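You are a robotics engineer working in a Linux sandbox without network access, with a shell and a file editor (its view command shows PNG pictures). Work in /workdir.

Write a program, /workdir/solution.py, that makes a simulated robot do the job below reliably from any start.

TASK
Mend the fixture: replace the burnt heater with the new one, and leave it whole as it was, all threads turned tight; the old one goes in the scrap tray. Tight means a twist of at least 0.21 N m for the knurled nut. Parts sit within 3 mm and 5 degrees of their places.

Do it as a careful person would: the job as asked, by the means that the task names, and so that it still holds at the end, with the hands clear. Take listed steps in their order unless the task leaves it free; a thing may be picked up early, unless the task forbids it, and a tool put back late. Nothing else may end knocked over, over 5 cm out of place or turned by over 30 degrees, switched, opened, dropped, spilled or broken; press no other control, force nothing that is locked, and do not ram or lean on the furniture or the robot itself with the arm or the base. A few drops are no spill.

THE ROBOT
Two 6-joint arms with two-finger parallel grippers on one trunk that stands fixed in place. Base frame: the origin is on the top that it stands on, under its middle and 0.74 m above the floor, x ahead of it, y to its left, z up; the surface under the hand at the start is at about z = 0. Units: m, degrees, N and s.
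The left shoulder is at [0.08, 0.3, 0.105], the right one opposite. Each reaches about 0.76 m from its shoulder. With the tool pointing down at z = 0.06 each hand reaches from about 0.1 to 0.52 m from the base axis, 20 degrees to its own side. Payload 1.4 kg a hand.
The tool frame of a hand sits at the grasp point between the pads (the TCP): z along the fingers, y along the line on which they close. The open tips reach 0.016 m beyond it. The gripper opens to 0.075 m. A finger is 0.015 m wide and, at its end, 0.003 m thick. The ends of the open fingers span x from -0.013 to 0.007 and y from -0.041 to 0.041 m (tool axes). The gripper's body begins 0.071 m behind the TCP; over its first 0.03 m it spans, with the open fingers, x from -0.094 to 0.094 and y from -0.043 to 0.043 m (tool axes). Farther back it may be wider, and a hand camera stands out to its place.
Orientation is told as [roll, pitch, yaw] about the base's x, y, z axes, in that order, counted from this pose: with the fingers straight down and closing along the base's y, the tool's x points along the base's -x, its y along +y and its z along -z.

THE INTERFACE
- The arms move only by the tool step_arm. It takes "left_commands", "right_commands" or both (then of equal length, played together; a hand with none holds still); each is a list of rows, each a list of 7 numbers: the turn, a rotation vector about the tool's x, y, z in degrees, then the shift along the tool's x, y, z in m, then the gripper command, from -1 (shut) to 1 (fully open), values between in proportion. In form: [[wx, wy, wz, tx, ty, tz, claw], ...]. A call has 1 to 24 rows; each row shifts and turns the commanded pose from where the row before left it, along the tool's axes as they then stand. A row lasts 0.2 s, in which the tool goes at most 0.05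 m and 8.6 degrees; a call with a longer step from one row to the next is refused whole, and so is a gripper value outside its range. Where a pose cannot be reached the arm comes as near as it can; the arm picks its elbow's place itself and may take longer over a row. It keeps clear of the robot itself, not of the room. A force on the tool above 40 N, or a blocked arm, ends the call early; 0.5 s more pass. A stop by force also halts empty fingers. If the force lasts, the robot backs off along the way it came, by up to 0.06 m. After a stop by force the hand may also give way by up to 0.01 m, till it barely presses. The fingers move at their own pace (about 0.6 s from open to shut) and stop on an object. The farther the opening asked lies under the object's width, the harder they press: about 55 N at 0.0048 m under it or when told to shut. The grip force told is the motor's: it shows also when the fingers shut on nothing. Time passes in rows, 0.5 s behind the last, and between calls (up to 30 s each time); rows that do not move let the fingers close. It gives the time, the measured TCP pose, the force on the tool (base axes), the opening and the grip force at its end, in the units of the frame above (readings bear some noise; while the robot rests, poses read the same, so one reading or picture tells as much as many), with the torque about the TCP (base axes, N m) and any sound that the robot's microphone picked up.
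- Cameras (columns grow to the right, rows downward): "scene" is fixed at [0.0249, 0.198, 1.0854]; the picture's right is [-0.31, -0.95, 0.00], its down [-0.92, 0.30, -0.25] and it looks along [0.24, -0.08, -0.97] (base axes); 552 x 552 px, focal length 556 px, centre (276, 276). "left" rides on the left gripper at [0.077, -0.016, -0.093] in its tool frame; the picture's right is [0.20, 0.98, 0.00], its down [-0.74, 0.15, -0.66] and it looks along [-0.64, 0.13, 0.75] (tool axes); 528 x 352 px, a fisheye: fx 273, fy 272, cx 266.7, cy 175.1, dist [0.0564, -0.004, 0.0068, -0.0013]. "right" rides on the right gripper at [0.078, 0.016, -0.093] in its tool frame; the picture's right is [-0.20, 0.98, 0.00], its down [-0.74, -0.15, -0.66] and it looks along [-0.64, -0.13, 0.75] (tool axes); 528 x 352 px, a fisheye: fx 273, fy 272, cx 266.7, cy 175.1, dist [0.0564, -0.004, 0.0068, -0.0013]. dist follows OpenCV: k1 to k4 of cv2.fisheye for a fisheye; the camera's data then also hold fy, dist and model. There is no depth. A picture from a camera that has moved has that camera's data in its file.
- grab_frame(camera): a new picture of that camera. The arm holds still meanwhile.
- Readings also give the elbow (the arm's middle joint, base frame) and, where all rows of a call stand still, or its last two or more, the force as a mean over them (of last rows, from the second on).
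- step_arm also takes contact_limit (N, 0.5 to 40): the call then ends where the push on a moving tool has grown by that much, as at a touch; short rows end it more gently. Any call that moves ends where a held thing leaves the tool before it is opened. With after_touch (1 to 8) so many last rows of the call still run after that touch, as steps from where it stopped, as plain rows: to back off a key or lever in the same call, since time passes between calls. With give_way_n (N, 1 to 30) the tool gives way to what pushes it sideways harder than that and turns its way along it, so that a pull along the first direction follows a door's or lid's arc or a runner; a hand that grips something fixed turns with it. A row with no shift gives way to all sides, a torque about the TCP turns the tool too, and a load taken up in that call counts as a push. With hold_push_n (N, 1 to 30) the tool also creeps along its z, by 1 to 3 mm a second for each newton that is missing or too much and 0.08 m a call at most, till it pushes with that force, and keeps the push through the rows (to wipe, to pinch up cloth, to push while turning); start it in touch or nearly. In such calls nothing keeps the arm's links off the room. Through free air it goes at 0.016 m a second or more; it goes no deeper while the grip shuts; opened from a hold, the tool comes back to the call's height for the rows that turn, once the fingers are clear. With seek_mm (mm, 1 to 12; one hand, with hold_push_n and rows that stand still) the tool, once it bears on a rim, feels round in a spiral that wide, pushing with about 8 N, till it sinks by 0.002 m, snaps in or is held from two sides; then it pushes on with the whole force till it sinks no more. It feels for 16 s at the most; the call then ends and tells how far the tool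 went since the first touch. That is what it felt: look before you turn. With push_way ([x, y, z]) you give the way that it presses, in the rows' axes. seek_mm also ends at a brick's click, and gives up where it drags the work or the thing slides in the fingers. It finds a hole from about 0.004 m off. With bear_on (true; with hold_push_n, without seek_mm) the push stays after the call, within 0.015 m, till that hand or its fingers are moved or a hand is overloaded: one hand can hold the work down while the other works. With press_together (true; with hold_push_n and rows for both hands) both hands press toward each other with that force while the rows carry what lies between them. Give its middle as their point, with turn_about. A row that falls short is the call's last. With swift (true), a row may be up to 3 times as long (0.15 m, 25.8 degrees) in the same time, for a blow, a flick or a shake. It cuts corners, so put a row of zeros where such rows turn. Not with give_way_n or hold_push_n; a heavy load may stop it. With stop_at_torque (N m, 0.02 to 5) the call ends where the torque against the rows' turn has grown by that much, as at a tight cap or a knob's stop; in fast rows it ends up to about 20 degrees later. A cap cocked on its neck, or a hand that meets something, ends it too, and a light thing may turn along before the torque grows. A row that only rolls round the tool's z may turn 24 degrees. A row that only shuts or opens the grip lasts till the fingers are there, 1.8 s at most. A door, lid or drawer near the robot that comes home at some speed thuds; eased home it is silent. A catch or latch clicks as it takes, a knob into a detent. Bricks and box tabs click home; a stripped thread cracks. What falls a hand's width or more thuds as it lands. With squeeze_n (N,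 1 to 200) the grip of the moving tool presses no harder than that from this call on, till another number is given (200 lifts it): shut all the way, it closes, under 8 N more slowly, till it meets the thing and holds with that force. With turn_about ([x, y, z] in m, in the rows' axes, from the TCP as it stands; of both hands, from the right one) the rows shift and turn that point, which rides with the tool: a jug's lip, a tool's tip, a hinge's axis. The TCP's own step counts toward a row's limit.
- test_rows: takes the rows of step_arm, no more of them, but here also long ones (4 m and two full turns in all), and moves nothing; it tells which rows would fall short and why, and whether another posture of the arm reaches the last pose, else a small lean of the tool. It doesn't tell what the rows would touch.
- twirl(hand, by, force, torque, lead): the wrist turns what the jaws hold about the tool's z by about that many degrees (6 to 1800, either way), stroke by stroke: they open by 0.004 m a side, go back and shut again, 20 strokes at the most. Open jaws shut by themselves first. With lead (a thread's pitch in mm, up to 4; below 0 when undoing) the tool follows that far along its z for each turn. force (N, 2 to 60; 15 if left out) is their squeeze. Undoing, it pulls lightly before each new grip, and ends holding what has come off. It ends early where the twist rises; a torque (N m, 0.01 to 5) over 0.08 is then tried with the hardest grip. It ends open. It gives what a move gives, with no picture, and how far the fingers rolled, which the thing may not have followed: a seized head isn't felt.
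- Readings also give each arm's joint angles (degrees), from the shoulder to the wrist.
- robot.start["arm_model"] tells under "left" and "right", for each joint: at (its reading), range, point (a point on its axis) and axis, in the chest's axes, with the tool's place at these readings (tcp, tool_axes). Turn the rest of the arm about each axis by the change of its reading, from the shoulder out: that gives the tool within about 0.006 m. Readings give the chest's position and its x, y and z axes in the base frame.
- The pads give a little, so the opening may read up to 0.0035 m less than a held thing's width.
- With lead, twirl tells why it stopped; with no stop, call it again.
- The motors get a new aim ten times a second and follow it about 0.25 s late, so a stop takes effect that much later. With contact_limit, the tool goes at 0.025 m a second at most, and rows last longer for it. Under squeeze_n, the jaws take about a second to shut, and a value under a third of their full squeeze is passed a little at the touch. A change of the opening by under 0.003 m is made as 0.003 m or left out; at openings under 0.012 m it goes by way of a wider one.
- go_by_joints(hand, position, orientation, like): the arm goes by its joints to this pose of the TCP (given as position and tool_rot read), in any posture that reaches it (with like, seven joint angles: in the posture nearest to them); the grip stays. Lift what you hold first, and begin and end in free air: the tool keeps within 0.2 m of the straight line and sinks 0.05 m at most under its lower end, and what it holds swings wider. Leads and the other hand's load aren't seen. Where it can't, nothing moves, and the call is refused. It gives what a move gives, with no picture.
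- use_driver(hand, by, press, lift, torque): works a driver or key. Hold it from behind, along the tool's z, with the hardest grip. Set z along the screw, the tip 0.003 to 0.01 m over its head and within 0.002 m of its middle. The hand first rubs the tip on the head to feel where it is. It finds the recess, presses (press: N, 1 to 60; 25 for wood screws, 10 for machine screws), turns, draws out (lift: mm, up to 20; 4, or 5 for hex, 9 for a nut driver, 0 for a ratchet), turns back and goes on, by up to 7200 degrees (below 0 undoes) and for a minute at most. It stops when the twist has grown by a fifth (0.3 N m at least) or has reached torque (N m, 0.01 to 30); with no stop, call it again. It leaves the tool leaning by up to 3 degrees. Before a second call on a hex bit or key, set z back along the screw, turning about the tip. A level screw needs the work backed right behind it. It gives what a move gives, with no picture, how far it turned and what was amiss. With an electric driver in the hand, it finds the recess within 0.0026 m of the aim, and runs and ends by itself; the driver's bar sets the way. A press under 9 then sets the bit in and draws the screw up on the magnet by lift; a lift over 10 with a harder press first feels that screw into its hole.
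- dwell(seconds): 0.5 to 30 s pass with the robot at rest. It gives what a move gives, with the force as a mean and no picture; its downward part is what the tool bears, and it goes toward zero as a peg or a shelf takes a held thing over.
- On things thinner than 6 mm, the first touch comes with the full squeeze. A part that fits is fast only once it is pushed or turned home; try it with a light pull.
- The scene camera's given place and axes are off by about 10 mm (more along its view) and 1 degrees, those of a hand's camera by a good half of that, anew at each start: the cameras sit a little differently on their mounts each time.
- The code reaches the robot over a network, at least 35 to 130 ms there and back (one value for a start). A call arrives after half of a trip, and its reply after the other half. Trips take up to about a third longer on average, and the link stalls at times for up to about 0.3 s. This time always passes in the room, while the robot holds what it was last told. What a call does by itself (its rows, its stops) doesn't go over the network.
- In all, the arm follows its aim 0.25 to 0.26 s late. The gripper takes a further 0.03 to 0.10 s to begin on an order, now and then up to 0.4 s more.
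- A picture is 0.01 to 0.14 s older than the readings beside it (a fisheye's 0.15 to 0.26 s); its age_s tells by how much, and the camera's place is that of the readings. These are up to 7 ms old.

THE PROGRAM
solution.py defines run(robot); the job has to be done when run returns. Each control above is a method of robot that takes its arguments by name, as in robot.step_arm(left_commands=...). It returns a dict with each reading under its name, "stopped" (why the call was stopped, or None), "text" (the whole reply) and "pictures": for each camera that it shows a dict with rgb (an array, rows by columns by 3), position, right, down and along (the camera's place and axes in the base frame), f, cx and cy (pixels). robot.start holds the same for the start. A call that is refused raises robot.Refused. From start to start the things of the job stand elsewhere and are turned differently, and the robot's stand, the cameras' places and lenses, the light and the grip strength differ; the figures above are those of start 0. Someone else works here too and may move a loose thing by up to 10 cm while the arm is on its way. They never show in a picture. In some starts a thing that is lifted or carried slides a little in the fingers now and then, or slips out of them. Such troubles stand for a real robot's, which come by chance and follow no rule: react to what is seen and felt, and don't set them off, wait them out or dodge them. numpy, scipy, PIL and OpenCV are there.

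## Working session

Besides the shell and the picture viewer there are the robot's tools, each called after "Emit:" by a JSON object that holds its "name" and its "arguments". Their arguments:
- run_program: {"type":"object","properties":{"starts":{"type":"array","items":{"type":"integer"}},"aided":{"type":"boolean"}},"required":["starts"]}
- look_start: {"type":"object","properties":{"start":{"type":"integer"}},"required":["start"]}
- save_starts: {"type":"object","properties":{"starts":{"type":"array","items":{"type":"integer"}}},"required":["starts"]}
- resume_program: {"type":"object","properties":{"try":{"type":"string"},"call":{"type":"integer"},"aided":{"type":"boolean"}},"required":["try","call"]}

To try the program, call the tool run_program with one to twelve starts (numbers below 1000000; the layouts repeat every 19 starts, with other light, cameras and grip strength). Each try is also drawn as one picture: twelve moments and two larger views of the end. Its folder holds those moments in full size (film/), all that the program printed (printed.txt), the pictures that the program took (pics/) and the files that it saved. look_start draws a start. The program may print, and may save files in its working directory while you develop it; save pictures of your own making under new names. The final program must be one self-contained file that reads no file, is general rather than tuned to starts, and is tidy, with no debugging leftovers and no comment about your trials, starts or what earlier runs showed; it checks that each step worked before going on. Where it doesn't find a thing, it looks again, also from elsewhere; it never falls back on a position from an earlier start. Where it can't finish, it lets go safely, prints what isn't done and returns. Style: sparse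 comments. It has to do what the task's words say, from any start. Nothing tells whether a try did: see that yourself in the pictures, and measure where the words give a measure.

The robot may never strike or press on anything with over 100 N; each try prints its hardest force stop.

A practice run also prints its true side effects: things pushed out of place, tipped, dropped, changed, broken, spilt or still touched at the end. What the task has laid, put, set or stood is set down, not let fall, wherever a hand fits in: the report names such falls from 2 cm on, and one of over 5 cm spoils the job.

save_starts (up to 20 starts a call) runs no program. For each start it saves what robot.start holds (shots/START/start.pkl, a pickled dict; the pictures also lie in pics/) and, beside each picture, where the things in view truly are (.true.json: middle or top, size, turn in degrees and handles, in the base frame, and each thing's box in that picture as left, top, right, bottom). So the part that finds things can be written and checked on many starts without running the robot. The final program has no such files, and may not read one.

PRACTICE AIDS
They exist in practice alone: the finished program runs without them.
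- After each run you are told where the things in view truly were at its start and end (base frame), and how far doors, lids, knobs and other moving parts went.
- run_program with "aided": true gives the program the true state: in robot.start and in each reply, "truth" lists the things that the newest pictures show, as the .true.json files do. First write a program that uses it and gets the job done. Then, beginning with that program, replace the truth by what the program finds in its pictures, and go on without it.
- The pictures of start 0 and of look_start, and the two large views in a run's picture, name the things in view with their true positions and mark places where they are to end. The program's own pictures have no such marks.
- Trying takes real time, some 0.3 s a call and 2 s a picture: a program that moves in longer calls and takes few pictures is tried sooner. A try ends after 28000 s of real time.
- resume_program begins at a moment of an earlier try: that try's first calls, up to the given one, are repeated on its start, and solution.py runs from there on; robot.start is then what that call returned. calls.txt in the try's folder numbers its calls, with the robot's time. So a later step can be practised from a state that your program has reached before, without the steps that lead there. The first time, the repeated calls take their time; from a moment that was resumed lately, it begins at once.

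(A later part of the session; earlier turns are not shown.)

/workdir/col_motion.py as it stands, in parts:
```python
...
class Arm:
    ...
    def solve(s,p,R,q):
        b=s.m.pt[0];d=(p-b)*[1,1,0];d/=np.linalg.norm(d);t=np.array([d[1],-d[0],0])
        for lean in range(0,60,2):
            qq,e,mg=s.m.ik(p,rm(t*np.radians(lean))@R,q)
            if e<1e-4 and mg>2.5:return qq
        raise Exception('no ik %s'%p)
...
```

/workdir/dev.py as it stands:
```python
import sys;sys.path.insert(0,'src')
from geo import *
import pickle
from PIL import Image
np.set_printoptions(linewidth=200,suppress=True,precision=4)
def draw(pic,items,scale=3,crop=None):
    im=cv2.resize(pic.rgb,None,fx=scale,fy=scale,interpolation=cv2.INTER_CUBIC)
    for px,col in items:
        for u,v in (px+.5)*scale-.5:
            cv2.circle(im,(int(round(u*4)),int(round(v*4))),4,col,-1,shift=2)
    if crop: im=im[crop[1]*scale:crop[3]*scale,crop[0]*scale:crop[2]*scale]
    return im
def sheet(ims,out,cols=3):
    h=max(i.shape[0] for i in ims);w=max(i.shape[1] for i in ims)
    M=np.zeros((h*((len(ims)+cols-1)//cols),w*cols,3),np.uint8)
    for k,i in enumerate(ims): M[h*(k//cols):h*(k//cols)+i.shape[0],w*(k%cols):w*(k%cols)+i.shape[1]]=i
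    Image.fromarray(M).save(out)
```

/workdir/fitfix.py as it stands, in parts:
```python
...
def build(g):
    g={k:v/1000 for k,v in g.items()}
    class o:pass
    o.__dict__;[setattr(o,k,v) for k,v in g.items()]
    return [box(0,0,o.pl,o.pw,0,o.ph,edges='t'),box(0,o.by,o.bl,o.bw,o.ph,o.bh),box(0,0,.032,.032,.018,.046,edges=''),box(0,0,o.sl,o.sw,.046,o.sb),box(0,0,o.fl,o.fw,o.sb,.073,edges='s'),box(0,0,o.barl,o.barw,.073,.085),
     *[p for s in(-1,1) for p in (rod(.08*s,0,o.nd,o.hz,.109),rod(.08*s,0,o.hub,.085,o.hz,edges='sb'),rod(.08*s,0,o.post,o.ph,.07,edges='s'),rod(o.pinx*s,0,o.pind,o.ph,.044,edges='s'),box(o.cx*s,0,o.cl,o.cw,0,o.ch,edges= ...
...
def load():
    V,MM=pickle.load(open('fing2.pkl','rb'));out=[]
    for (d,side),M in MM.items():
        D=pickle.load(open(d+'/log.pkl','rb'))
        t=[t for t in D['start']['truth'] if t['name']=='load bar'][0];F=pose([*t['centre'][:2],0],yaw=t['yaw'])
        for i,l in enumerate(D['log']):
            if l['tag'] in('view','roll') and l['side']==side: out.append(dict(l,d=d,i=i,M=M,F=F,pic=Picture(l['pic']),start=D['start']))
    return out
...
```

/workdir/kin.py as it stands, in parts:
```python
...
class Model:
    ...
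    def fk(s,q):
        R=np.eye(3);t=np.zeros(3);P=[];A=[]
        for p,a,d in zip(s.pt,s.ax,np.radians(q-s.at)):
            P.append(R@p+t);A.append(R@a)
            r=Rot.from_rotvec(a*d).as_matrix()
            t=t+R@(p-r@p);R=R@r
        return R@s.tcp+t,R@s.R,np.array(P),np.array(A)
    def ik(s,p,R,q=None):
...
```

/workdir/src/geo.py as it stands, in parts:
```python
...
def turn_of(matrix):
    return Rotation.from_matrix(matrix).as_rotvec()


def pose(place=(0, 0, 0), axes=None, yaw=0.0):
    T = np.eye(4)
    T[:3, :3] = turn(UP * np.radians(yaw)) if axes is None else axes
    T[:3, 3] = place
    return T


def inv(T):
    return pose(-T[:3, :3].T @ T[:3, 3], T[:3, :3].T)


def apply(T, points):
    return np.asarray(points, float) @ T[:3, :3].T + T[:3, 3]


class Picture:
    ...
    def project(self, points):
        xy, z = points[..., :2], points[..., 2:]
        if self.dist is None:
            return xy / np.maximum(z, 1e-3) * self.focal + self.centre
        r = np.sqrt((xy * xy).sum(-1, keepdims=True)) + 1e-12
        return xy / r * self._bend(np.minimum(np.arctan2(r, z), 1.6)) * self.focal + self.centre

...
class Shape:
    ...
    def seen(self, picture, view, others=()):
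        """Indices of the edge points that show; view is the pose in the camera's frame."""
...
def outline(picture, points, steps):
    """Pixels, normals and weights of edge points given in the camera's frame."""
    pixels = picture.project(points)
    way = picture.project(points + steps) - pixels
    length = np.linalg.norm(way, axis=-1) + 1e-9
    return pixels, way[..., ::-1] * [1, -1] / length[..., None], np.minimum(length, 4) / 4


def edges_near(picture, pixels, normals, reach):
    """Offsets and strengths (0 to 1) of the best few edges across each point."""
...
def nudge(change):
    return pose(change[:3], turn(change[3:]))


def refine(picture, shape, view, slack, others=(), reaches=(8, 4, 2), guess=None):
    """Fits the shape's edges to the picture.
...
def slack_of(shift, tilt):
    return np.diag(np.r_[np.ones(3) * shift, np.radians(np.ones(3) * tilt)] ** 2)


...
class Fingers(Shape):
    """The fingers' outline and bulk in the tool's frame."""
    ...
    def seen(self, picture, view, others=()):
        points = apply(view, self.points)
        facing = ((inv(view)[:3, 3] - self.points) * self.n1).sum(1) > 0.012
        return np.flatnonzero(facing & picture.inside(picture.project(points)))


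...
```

View /workdir/v/a.png

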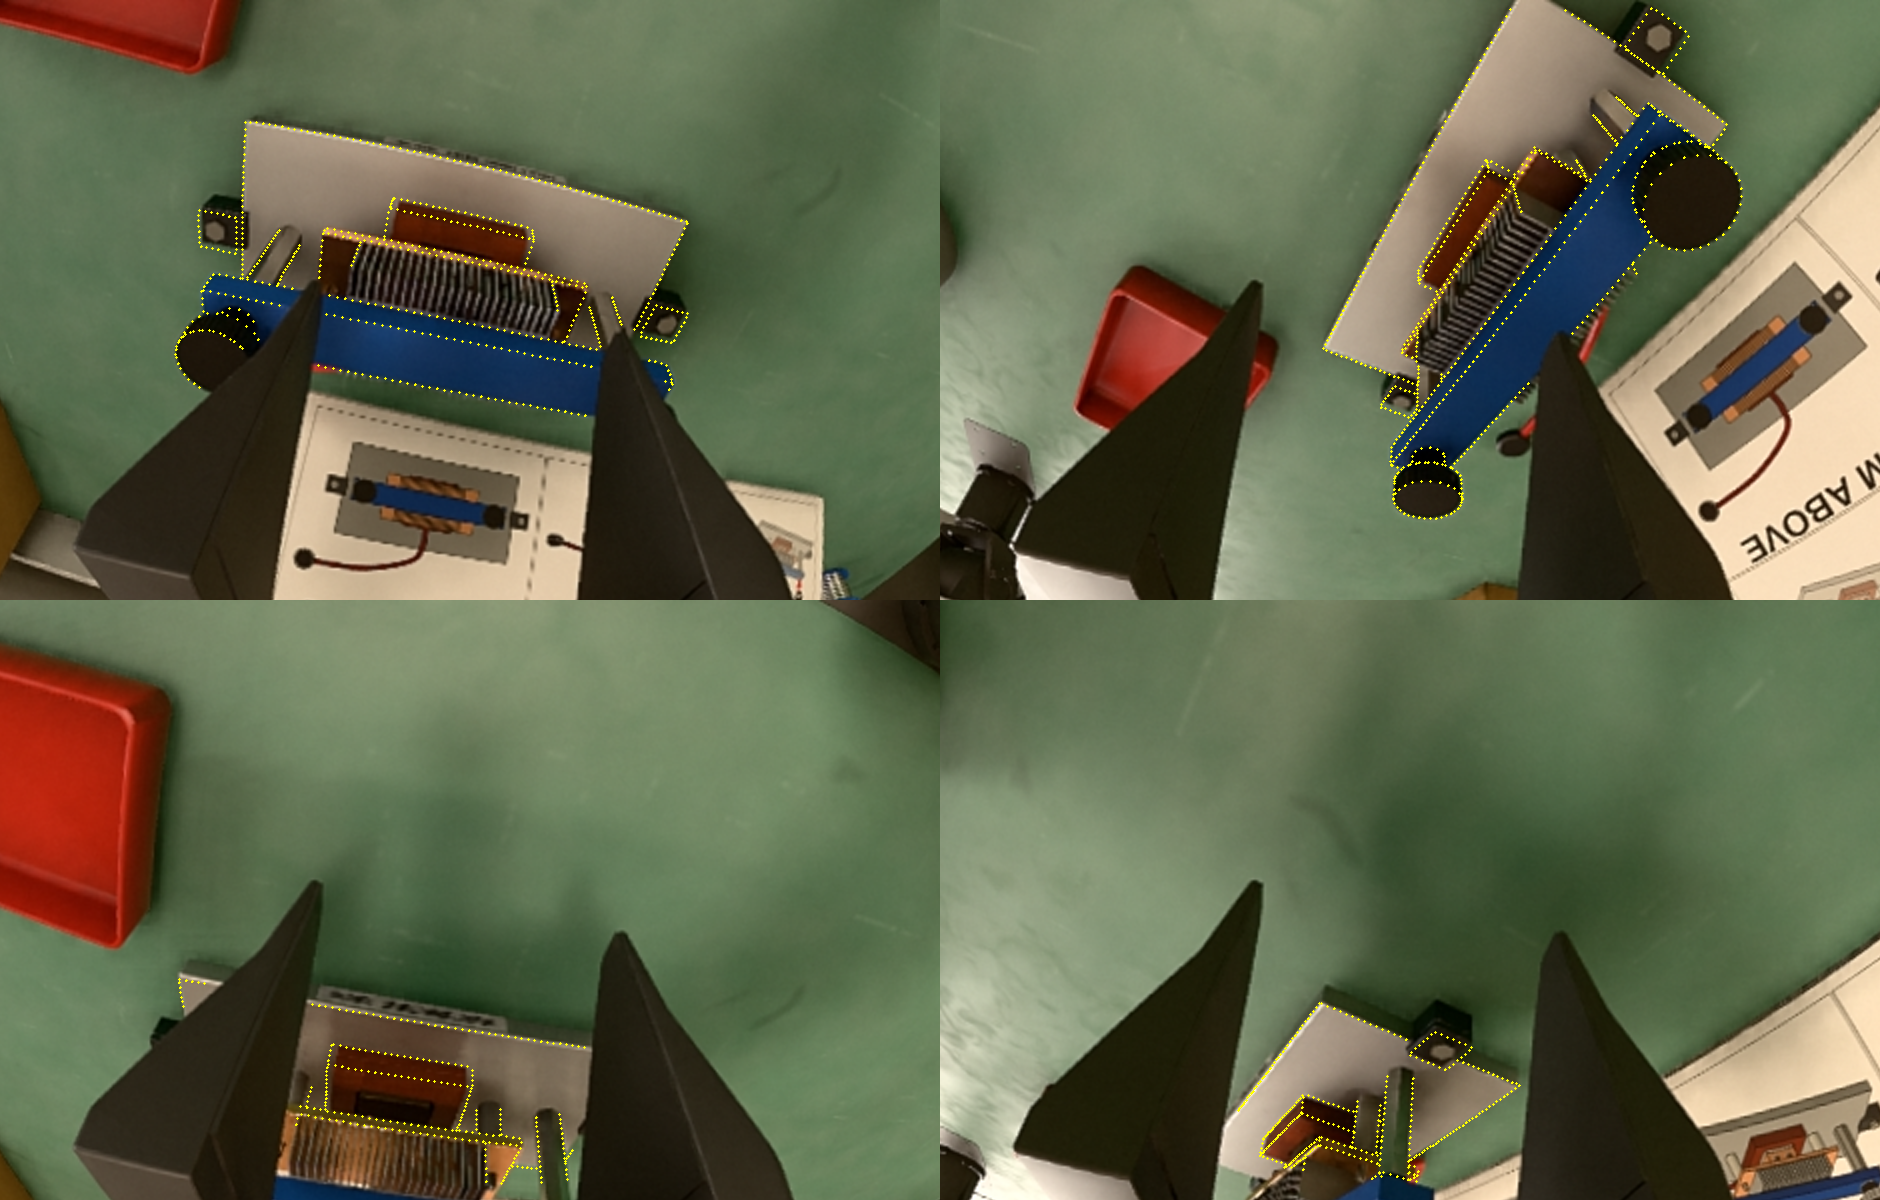

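```bash
cd /workdir; cat > bundle.py <<'EOF'
from dev import *
def bundle(build,G,free,L,reaches=(4,3,2,2,2),verbose=True):
    """L: dicts with pic,V,oth"""
    G=dict(G)
    for reach in reaches:
        S=Shape(build(G),.001507)
        dP=np.stack([(Shape(build({**G,k:G[k]+1e-4}),.001507).points-S.points)/1e-4 for k in free],2)
        rows=[]
        for l in L:
            pic,V=l['pic'],l['V'];idx=S.seen(pic,V,l['oth'])
            if len(idx)<10: continue
            loc=S.points[idx];pts=apply(V,loc)
            px,n,w=outline(pic,pts,S.steps[idx]@V[:3,:3].T);off,st=edges_near(pic,px,n,reach)
            pull=np.stack([((pic.project(pts+1e-5*a)-px)*n).sum(1) for a in V[:3,:3].T],1)/1e-5
            rows.append([l,np.c_[pull,np.cross(loc,pull)],np.einsum('ni,nik->nk',pull,dP[idx]),off,st,w,np.zeros(6)])
        g=np.zeros(len(free))
        for sp in np.geomspace(reach/2,.5,5):
            H=np.eye(len(free))*.5;b=np.zeros(len(free));tmp=[];tot=0;cnt=0
            for l,J,K,off,st,w,c in rows:
                miss=off-(J@c+K@g)[:,None];m=st*np.exp(-.5*(miss/sp)**2);sh=m/(m.sum(1,keepdims=True)+.15)*w[:,None]/sp**2
                W=sh.sum(1);y=(sh*off).sum(1);A=np.linalg.inv(J.T@(J*W[:,None])+l.get('prior',np.eye(6)*1e2));B=J.T@(K*W[:,None])
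                H+=K.T@(K*W[:,None])-B.T@A@B;b+=K.T@y-B.T@A@(J.T@y);tmp.append((A,B,J.T@y));tot+=m.max(1)@w;cnt+=w.sum()
            g=np.linalg.solve(H,b)
            for r,(A,B,y) in zip(rows,tmp): r[6]=A@(y-B@g)
        for r in rows: r[0]['V']=r[0]['V']@nudge(r[6])
        for k,d in zip(free,g): G[k]+=d
        if verbose: print(round(tot/cnt,3),{k:round(float(G[k]),2) for k in free})
    print('sd',dict(zip(free,np.sqrt(np.diag(np.linalg.inv(H))).round(2).tolist())))
    return G
EOF
cat > t1.py <<'EOF'
from fitfix import *
from bundle import bundle
L=load()
for l,V in zip(L,pickle.load(open('views.pkl','rb'))): l['V']=V;l['oth']=[(Fingers(l['gap']),inv(l['M']),.001)]
G.update(bl=63,bw=60,cx=114,cl=24,cw=22,fl=84)
G=bundle(build,G,[k for k in G if k not in('barl',)],L,(5,4,3,3,2,2,2))
pickle.dump([l['V'] for l in L],open('views2.pkl','wb'))
EOF
time python3 t1.py
```

```text
0.512 {'pl': 210.72, 'pw': 109.98, 'ph': 10.86, 'bl': 59.98, 'bw': 59.64, 'bh': 24.35, 'by': 0.16, 'sb': 50.07, 'fl': 79.33, 'fw': 55.06, 'hub': 16.18, 'hz': 99.39, 'post': 13.04, 'pinx': 49.23, 'pind': 12.05, 'cx': 113.16, 'cl': 24.88, 'cw': 20.45, 'ch': 14.56, 'nd': 29.43, 'barw': 25.66, 'sl': 112.23, 'sw': 54.09}
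0.548 {'pl': 210.78, 'pw': 110.02, 'ph': 10.75, 'bl': 59.9, 'bw': 59.58, 'bh': 24.52, 'by': 0.18, 'sb': 50.73, 'fl': 77.76, 'fw': 54.52, 'hub': 16.22, 'hz': 99.41, 'post': 13.09, 'pinx': 49.2, 'pind': 12.04, 'cx': 113.15, 'cl': 24.94, 'cw': 20.52, 'ch': 14.33, 'nd': 29.43, 'barw': 25.66, 'sl': 111.91, 'sw': 53.99}
0.545 {'pl': 210.72, 'pw': 110.01, 'ph': 10.81, 'bl': 59.86, 'bw': 59.54, 'bh': 24.64, 'by': 0.18, 'sb': 51.86, 'fl': 77.72, 'fw': 54.46, 'hub': 16.21, 'hz': 99.42, 'post': 13.12, 'pinx': 49.19, 'pind': 12.06, 'cx': 113.13, 'cl': 24.94, 'cw': 20.54, 'ch': 14.41, 'nd': 29.43, 'barw': 25.65, 'sl': 111.5, 'sw': 53.85}
0.553 {'pl': 210.75, 'pw': 110.03, 'ph': 10.77, 'bl': 59.86, 'bw': 59.55, 'bh': 24.61, 'by': 0.18, 'sb': 52.12, 'fl': 77.7, 'fw': 54.45, 'hub': 16.21, 'hz': 99.44, 'post': 13.12, 'pinx': 49.18, 'pind': 12.06, 'cx': 113.14, 'cl': 24.95, 'cw': 20.54, 'ch': 14.38, 'nd': 29.44, 'barw': 25.66, 'sl': 111.39, 'sw': 53.94}
0.554 {'pl': 210.73, 'pw': 110.01, 'ph': 10.78, 'bl': 59.85, 'bw': 59.51, 'bh': 24.63, 'by': 0.17, 'sb': 52.34, 'fl': 77.66, 'fw': 54.4, 'hub': 16.21, 'hz': 99.44, 'post': 13.15, 'pinx': 49.19, 'pind': 12.09, 'cx': 113.13, 'cl': 24.94, 'cw': 20.54, 'ch': 14.39, 'nd': 29.43, 'barw': 25.65, 'sl': 111.24, 'sw': 53.93}
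0.554 {'pl': 210.73, 'pw': 110.01, 'ph': 10.77, 'bl': 59.84, 'bw': 59.5, 'bh': 24.64, 'by': 0.16, 'sb': 52.37, 'fl': 77.61, 'fw': 54.35, 'hub': 16.21, 'hz': 99.45, 'post': 13.15, 'pinx': 49.2, 'pind': 12.09, 'cx': 113.13, 'cl': 24.95, 'cw': 20.54, 'ch': 14.38, 'nd': 29.43, 'barw': 25.65, 'sl': 111.23, 'sw': 53.92}
0.553 {'pl': 210.74, 'pw': 110.01, 'ph': 10.76, 'bl': 59.84, 'bw': 59.5, 'bh': 24.63, 'by': 0.16, 'sb': 52.38, 'fl': 77.59, 'fw': 54.31, 'hub': 16.21, 'hz': 99.45, 'post': 13.15, 'pinx': 49.2, 'pind': 12.1, 'cx': 113.14, 'cl': 24.95, 'cw': 20.54, 'ch': 14.37, 'nd': 29.43, 'barw': 25.65, 'sl': 111.22, 'sw': 53.93}
sd {'pl': 0.05, 'pw': 0.03, 'ph': 0.03, 'bl': 0.05, 'bw': 0.15, 'bh': 0.06, 'by': 0.08, 'sb': 0.03, 'fl': 0.06, 'fw': 0.09, 'hub': 0.04, 'hz': 0.04, 'post': 0.03, 'pinx': 0.04, 'pind': 0.07, 'cx': 0.03, 'cl': 0.05, 'cw': 0.04, 'ch': 0.05, 'nd': 0.02, 'barw': 0.01, 'sl': 0.04, 'sw': 0.03}
real	0m20.604s
user	0m19.743s
sys	0m0.673s
```

```bash
cd /workdir; cat > t2.py <<'EOF'
from fitfix import *
from kin import Model
L=load()
for l,V in zip(L,pickle.load(open('views2.pkl','rb'))): l['V']=V
keys=sorted({(l['d'],l['side']) for l in L})
np.set_printoptions(formatter={'float':lambda x:'%6.2f'%x})
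for key in keys:
    S=[l for l in L if (l['d'],l['side'])==key];m=Model(S[0]['start'],key[1]);print(key)
    for l in S:
        T=l['F']@inv(l['V'])@inv(l['M']);q=m.ik(T[:3,3],T[:3,:3],l['q'])[0]
        if key[0][-2:] in('t0','t5') and key[1]=='left' or key[0][-2:]=='t8': print(l['tag'],l['q'].round(0),'dq',q-l['q'],'dp',(T[:3,3]-l['p'])*1000)
EOF
python3 t2.py
```

```text
('runs/006_start0', 'left')
view [ 28.00  11.00  87.00  82.00  90.00  28.00] dq [ -1.63   0.73  -0.76   0.91  -2.63   0.12] dp [  0.47   0.05   1.23]
view [ 24.00  20.00  75.00  84.00  90.00  24.00] dq [ -1.24   0.99  -1.27   1.24  -2.52   0.42] dp [  0.40  -0.74   1.21]
view [ 12.00  11.00  87.00  82.00  90.00  13.00] dq [ -1.34   0.95  -1.32   1.35  -2.89   0.43] dp [ -0.08  -2.28   2.21]
view [ 37.00  25.00  68.00  85.00  90.00  36.00] dq [ -1.53   0.54  -0.38   0.86  -2.36   0.18] dp [  0.59   2.58   0.02]
roll [ 35.00   6.00  92.00  81.00  90.00 -73.00] dq [ -0.74   0.87  -0.70   1.45  -2.27   1.00] dp [ -5.10  -0.32  -2.32]
roll [ 35.00   6.00  92.00  81.00  90.00 -42.00] dq [ -0.76   0.95  -0.75   1.38  -2.25   0.78] dp [ -4.38  -1.19  -1.47]
roll [ 35.00   6.00  92.00  81.00  90.00 -10.00] dq [ -1.00   1.02  -0.87   1.35  -2.41   0.66] dp [ -3.11  -1.54  -0.19]
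roll [ 35.00   6.00  92.00  81.00  90.00  22.00] dq [ -1.42   1.00  -0.83   1.32  -2.62  -0.01] dp [ -1.56  -0.38   0.75]
roll [ 35.00   6.00  92.00  81.00  90.00  54.00] dq [ -1.42   0.27  -0.13   0.88  -2.52  -0.09] dp [ -2.00   0.79   1.40]
roll [ 35.00   6.00  92.00  81.00  90.00  86.00] dq [ -1.22   0.10   0.17   0.67  -2.14   0.14] dp [ -1.83   1.37   0.52]
view [ 37.00  -7.00 105.00  82.00  90.00  37.00] dq [ -1.89   0.60  -0.39   0.90  -2.30  -0.14] dp [ -0.59   0.67   1.31]
view [ 37.00  -5.00 120.00  66.00  90.00  38.00] dq [ -3.32   2.03  -2.12   3.02  -3.62  -1.94] dp [  0.19   3.17   5.29]
view [ 28.00 -18.00 132.00  66.00  90.00  -0.00] dq [ -1.68   1.39  -1.21   1.47  -2.26   0.61] dp [ -2.02  -2.16   2.63]
view [ 24.00 -26.00 116.00  86.00  90.00 -12.00] dq [ -1.60   0.51  -0.32   0.71  -2.79  -0.01] dp [ -3.30  -3.59   0.44]
view [ -3.00  -5.00 102.00  83.00  90.00 -73.00] dq [ -1.24   0.48  -1.03   1.23  -3.05   0.84] dp [ -2.15  -4.22   0.83]
view [ -2.00  -4.00 120.00  65.00  90.00 -73.00] dq [ -1.56   0.39  -0.63   0.91  -2.96   0.45] dp [ -2.12  -2.64  -0.55]
view [ -2.00  -5.00 103.00  83.00  90.00 -73.00] dq [ -1.68   0.34  -0.93   0.83  -3.03   0.28] dp [ -0.95  -2.16   0.81]
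view [ 38.00  -8.00  95.00  82.00  98.00  35.00] dq [ -1.79   0.72  -0.59   1.18  -2.92  -0.39] dp [ -2.35   0.53  -0.07]
('runs/006_start13', 'right')
('runs/006_start5', 'left')
view [ 41.00  23.00  72.00  83.00  89.00  41.00] dq [ -1.47   1.89  -2.59   2.89  -1.18  -2.37] dp [  2.92   6.51   1.28]
view [ 36.00  29.00  61.00  84.00  90.00  37.00] dq [ -1.00   1.86  -2.79   3.06  -1.18  -1.71] dp [  0.15   5.16   0.77]
view [ 28.00  19.00  77.00  85.00  90.00  29.00] dq [ -0.99   2.06  -2.94   2.58  -1.24  -1.45] dp [  2.31   2.04   2.40]
view [ 46.00  36.00  52.00  82.00  89.00  46.00] dq [ -1.52   2.00  -2.96   3.24  -1.19  -3.02] dp [  3.88   9.55  -1.20]
roll [ 49.00  19.00  76.00  84.00  90.00 -72.00] dq [ -1.15   1.81  -2.30   2.93  -1.03  -0.78] dp [  1.07   5.04  -0.91]
roll [ 49.00  19.00  76.00  84.00  90.00 -42.00] dq [ -1.23   1.97  -2.38   2.85  -1.08  -2.46] dp [  3.00   4.53  -0.53]
roll [ 48.00  19.00  76.00  84.00  90.00 -10.00] dq [ -1.31   2.01  -2.49   2.81  -1.18  -2.37] dp [  3.32   4.67   0.48]
roll [ 49.00  19.00  76.00  84.00  90.00  22.00] dq [ -1.55   1.76  -2.11   2.54  -1.25  -2.79] dp [  3.78   6.22   0.79]
roll [ 49.00  19.00  76.00  84.00  90.00  54.00] dq [ -1.94   1.82  -2.16   2.66  -1.51  -3.28] dp [  4.28   7.71   0.76]
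roll [ 48.00  19.00  76.00  84.00  90.00  86.00] dq [ -1.47   1.04  -1.15   2.03  -0.86  -2.76] dp [  1.97   7.93  -0.26]
view [ 52.00   9.00  88.00  82.00  90.00  52.00] dq [ -2.06   1.33  -1.48   2.33  -1.35  -3.50] dp [  3.83   8.20   1.55]
view [ 52.00  11.00 104.00  66.00  90.00  52.00] dq [ -2.11   1.57  -1.99   3.91  -1.37  -3.08] dp [  1.46  10.91   3.61]
view [ 48.00  -7.00 123.00  63.00  90.00  14.00] dq [ -1.84   1.99  -2.13   2.98  -1.38  -1.10] dp [  0.51   3.79   4.19]
view [ 48.00  -8.00 104.00  84.00  90.00  13.00] dq [ -1.53   1.03  -1.33   0.44  -1.09  -2.31] dp [  5.35  -0.29   2.23]
view [ 20.00  -2.00  99.00  84.00  91.00 -49.00] dq [ -0.81   1.60  -1.99   2.40  -1.09   0.05] dp [ -1.64   0.60   2.54]
view [ 20.00  -1.00 116.00  66.00  90.00 -50.00] dq [ -1.18   1.05  -0.86   2.25  -0.95  -1.81] dp [ -3.90   4.41   0.17]
view [ 20.00  -2.00  99.00  83.00  90.00 -50.00] dq [ -1.09   1.42  -2.12   1.24  -0.87  -1.71] dp [  4.96   1.18   2.97]
view [ 53.00   9.00  76.00  85.00 102.00  51.00] dq [ -2.02   1.22  -1.31   1.74  -2.16  -4.93] dp [  2.77   7.90  -0.65]
('runs/006_start5', 'right')
('runs/006_start8', 'right')
view [ 19.00   7.00  92.00  81.00  90.00  19.00] dq [ -0.36  -0.74   0.14  -0.25  -0.56  -0.21] dp [  0.04  -0.18   2.55]
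view [ 17.00  18.00  78.00  85.00  90.00  17.00] dq [  0.02  -0.62   0.10  -0.90  -0.48   0.26] dp [  2.30   2.44   2.25]
view [ 30.00  21.00  75.00  85.00  90.00  30.00] dq [ -0.13  -0.51   0.08  -0.43  -0.26  -0.12] dp [  0.97   0.52   2.22]
view [  4.00   9.00  89.00  81.00  91.00   4.00] dq [ -0.09  -0.20  -0.45   0.11  -0.47   0.54] dp [  1.04   1.40   2.61]
roll [  8.00   3.00  96.00  81.00  90.00  69.00] dq [ -0.56  -0.74   0.05  -0.13  -0.17  -0.96] dp [ -0.18  -2.45   3.09]
roll [  9.00   2.00  96.00  81.00  90.00  39.00] dq [ -0.50  -0.59  -0.05  -0.17  -0.21   0.07] dp [  0.91  -1.41   2.57]
roll [  8.00   2.00  96.00  81.00  90.00   7.00] dq [ -0.31  -0.36  -0.30  -0.01  -0.32   0.37] dp [  0.98   0.03   2.54]
roll [  9.00   2.00  96.00  81.00  90.00 -25.00] dq [ -0.27  -0.25  -0.39   0.10  -0.50   0.51] dp [  0.52   0.75   2.35]
roll [  9.00   2.00  96.00  81.00  90.00 -57.00] dq [ -0.50  -0.08  -0.43   0.19  -1.05   0.06] dp [  0.31   0.84   1.47]
roll [  9.00   2.00  96.00  81.00  90.00 -89.00] dq [ -0.08  -0.38  -0.27   0.33  -0.49   0.60] dp [ -1.31   0.88   2.57]
view [ 27.00 -12.00 110.00  82.00  90.00  27.00] dq [ -1.93   0.83  -1.63   0.79  -1.51  -2.71] dp [  4.40  -1.71   4.79]
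view [ 28.00 -11.00 125.00  67.00  90.00  28.00] dq [ -4.00   1.95  -2.73   2.98  -3.13  -5.32] dp [  3.09  -6.18   7.91]
view [ 19.00 -19.00 132.00  67.00  91.00   2.00] dq [ -0.94   3.09  -3.63   2.33  -1.41   1.18] dp [  5.30   4.65   8.26]
view [  9.00 -32.00 119.00  85.00  91.00 -29.00] dq [  0.13  -0.44  -0.70   0.46  -0.78   0.66] dp [ -0.93   2.86   3.32]
view [-13.00  -3.00 101.00  83.00  90.00 -85.00] dq [ -0.09  -0.34  -0.37   0.23  -1.05   0.70] dp [  0.15   2.75   2.19]
view [-13.00  -2.00 118.00  66.00  90.00 -86.00] dq [  0.79  -0.62  -0.45   1.29  -0.03   1.22] dp [ -2.24   4.15   4.54]
view [-13.00  -3.00 101.00  83.00  90.00 -86.00] dq [ -0.18  -0.40  -0.36  -0.40  -1.04  -0.04] dp [  2.98   1.56   2.33]
view [ 27.00 -14.00 100.00  82.00  95.00  23.00] dq [  0.29  -0.03  -0.73   0.39  -0.26  -0.06] dp [ -0.48   1.74   3.24]
```

```bash
cd /workdir; cat > t3.py <<'EOF'
from fitfix import *
from kin import Model
G.update(pl=210.5,ph=10.6,bl=60,bw=60,bh=24.3,sb=52,fl=77.5,hub=16,hz=99.3,post=13,pinx=49,cx=113,cl=25,cw=20.5,ch=14.3,nd=29.5,barw=25.7,sl=111.5)
L=load();S=Shape(build(G))
for l,V in zip(L,pickle.load(open('views2.pkl','rb'))):
    l['V'],l['sc'],l['n'],l['info']=refine(l['pic'],S,V,slack_of(.02,5),[(Fingers(l['gap']),inv(l['M']),.001)],(3,2,2))
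keys=sorted({(l['d'],l['side']) for l in L})
np.set_printoptions(formatter={'float':lambda x:'%6.2f'%x})
U=np.array([1e-3]*3+[.01745]*3)
def log(T): return np.r_[T[:3,3],turn_of(T[:3,:3])]
for key in keys:
    Q=[l for l in L if (l['d'],l['side'])==key];m=Model(Q[0]['start'],key[1])
    def errs(x):
        out=[]
        for l in Q:
            p,R,_,_=m.fk(l['q']+x[:6]);M=l['M']@nudge(x[6:12]*U)
            out.append(log(inv(l['V'])@inv(pose(p,R)@M)@l['F']@nudge(x[12:]*U)))
        return np.array(out)
    W=[np.linalg.cholesky(np.linalg.inv(np.linalg.inv(l['info']+np.eye(6))*1+np.diag((U*[.3,.3,.3,.05,.05,.05])**2))).T for l in Q]
    r=least_squares(lambda x:np.r_[np.concatenate([w@e for w,e in zip(W,errs(x))]),x[:6]/3,x[6:12]/3,x[12:]/[1,1,.3,.05,.05,.3]],np.zeros(18),loss='soft_l1')
    M=Q[0]['M'];Mn=M@nudge(r.x[6:12]*U);D=Mn@inv(M)
    print(key,'dq',r.x[:6],'tool shift',log(D)/U,'fix',r.x[12:])
    if key[0][-2:] in('t0','t8'):
      for l,e in zip(Q,errs(r.x)): print('   ',l['tag'],e/U,'sd',np.sqrt(np.diag(np.linalg.inv(l['info'])))/U,round(l['sc'],2))
EOF
python3 t3.py
```

```text
('runs/006_start0', 'left') dq [ -1.82   1.04   0.34   0.45  -3.31   1.05] tool shift [ -1.68  -0.22  -6.10   0.20  -0.09  -0.14] fix [  0.29  -1.26  -0.04  -0.85  -0.56   1.36]
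    view [ -0.10   1.49   0.14   0.10  -0.20   0.08] sd [  0.12   0.16   0.26   0.16   0.15   0.11] 0.75
    view [  0.12   1.06   0.13   0.12   0.02   0.01] sd [  0.11   0.11   0.17   0.09   0.11   0.07] 0.75
    view [  0.79  -0.98   0.46  -0.11  -0.12   0.09] sd [  0.13   0.13   0.21   0.11   0.11   0.08] 0.74
    view [ -1.67   2.19   0.13   0.19  -0.07   0.07] sd [  0.14   0.14   0.23   0.12   0.10   0.08] 0.71
    roll [ -0.44   0.04   0.00   0.07   0.28   0.08] sd [  0.30   0.10   0.28   0.08   0.13   0.06] 0.74
    roll [ -0.20  -0.26  -0.22   0.03   0.30  -0.16] sd [  0.14   0.13   0.23   0.11   0.09   0.07] 0.69
    roll [  0.11  -0.50  -0.12  -0.11   0.19  -0.04] sd [  0.13   0.18   0.23   0.16   0.12   0.11] 0.7
    roll [  0.37  -0.56  -0.41  -0.32  -0.04  -0.30] sd [  0.15   0.23   0.30   0.22   0.16   0.15] 0.72
    roll [  0.74  -0.72   0.32  -0.02  -0.15  -0.28] sd [  0.16   0.23   0.31   0.21   0.15   0.13] 0.69
    roll [  0.81   0.11  -0.07   0.23  -0.04  -0.29] sd [  0.18   0.16   0.28   0.13   0.09   0.08] 0.68
    view [ -1.07   1.59   0.41   0.15  -0.00   0.03] sd [  0.21   0.38   0.38   0.30   0.22   0.24] 0.71
    view [ -0.79  -1.07  -1.67  -2.61  -0.18  -0.29] sd [  0.22   0.57   0.64   0.71   0.28   0.30] 0.67
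    view [ -1.19   0.44  -0.48  -0.38   0.89   0.91] sd [  0.41   0.94   0.61   0.48   0.43   0.52] 0.66
    view [  1.28  -0.68   0.30   0.20  -0.15   0.05] sd [  0.36   0.54   0.41   0.32   0.19   0.25] 0.68
    view [  0.10   0.10   1.40   0.37  -0.06   0.40] sd [  0.58   0.31   0.56   0.19   0.17   0.15] 0.68
    view [ -1.02   0.03  -0.34   0.44   0.09   0.25] sd [  0.84   0.43   0.53   0.24   0.29   0.25] 0.64
    view [ -1.91   2.30   1.80   0.84  -0.02   0.30] sd [  0.59   0.30   0.56   0.19   0.17   0.15] 0.69
    view [ -1.12  -0.08  -0.44  -0.42  -0.08  -0.15] sd [  0.16   0.30   0.35   0.26   0.18   0.18] 0.7
('runs/006_start13', 'right') dq [ -1.12  -0.20  -0.02   0.65  -1.74   0.50] tool shift [ -1.41   0.19  -0.82  -0.07  -0.08   0.02] fix [ -0.64  -2.35   0.10  -0.04   0.04  -0.55]
('runs/006_start5', 'left') dq [ -1.41   1.18   2.96  -1.68  -1.54  -0.76] tool shift [ -1.38  -0.11 -19.09  -0.01  -0.09   0.39] fix [ -0.04  -1.49  -0.08  -0.28  -0.09   1.26]
('runs/006_start5', 'right') dq [ -1.03   1.25   1.41  -0.50  -1.21   2.01] tool shift [ -1.12   0.39 -13.70  -0.05  -0.19   0.21] fix [ -3.30   0.63  -0.04  -0.01   0.00  -0.14]
('runs/006_start8', 'right') dq [ -0.41   0.19   2.95  -3.30  -0.67  -0.05] tool shift [ -1.53  -0.20 -16.18  -0.03  -0.48   0.07] fix [ -0.42   2.43   0.05  -0.05   0.11  -0.03]
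    view [ -0.34  -0.94   0.32   0.03   0.18   0.25] sd [  0.13   0.17   0.26   0.15   0.16   0.12] 0.64
    view [ -3.05   1.99   0.04   0.66   0.29   0.18] sd [  0.13   0.14   0.20   0.10   0.13   0.08] 0.61
    view [  0.07   0.11   0.05   0.19   0.07   0.38] sd [  0.16   0.15   0.26   0.13   0.10   0.08] 0.62
    view [ -1.32  -0.47   0.11  -0.22  -0.10  -0.22] sd [  0.14   0.14   0.23   0.12   0.11   0.08] 0.62
    roll [  0.19   0.02   0.71   0.39   0.19   0.85] sd [  0.30   0.15   0.37   0.11   0.18   0.10] 0.6
    roll [  0.73   0.34   0.17   0.10   0.02  -0.13] sd [  0.14   0.16   0.23   0.13   0.14   0.10] 0.63
    roll [  0.68  -0.11  -0.01  -0.10  -0.19  -0.25] sd [  0.15   0.17   0.25   0.15   0.14   0.11] 0.6
    roll [  1.02  -0.16  -0.41  -0.20  -0.31  -0.33] sd [  0.21   0.20   0.46   0.21   0.12   0.12] 0.55
    roll [  0.14   0.03  -0.69  -0.15   0.10  -0.15] sd [  0.29   0.20   0.48   0.15   0.15   0.10] 0.52
    roll [  1.71   0.33  -0.44   0.21  -0.50  -0.28] sd [  0.36   0.14   0.42   0.11   0.13   0.08] 0.58
    view [ -1.93   0.06  -0.46  -1.48   0.76   1.18] sd [  0.30   0.43   0.51   0.33   0.33   0.34] 0.58
    view [ -0.73  -0.92  -4.57  -4.55   1.48   1.69] sd [  0.34   0.74   1.01   0.83   0.53   0.50] 0.5
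    view [  0.53   4.68  -2.52  -3.75  -0.12  -1.84] sd [  0.38   0.96   1.12   1.26   0.66   0.60] 0.55
    view [ -0.54  -2.18   0.61  -0.01   0.00  -0.23] sd [  0.42   0.63   0.53   0.38   0.21   0.28] 0.56
    view [ -1.65   1.26  -0.23   0.15  -0.13  -0.36] sd [  0.74   0.31   0.76   0.21   0.20   0.19] 0.5
    view [ -1.53   0.15  -2.40  -0.62  -1.05   0.03] sd [  1.31   0.70   1.11   0.53   0.63   0.41] 0.52
    view [ -0.57   3.80  -0.00   0.84  -0.29   0.26] sd [  0.72   0.32   0.77   0.20   0.20   0.20] 0.5
    view [  0.07  -1.02  -0.13  -0.34  -0.25   0.64] sd [  0.17   0.34   0.40   0.29   0.21   0.21] 0.61
```

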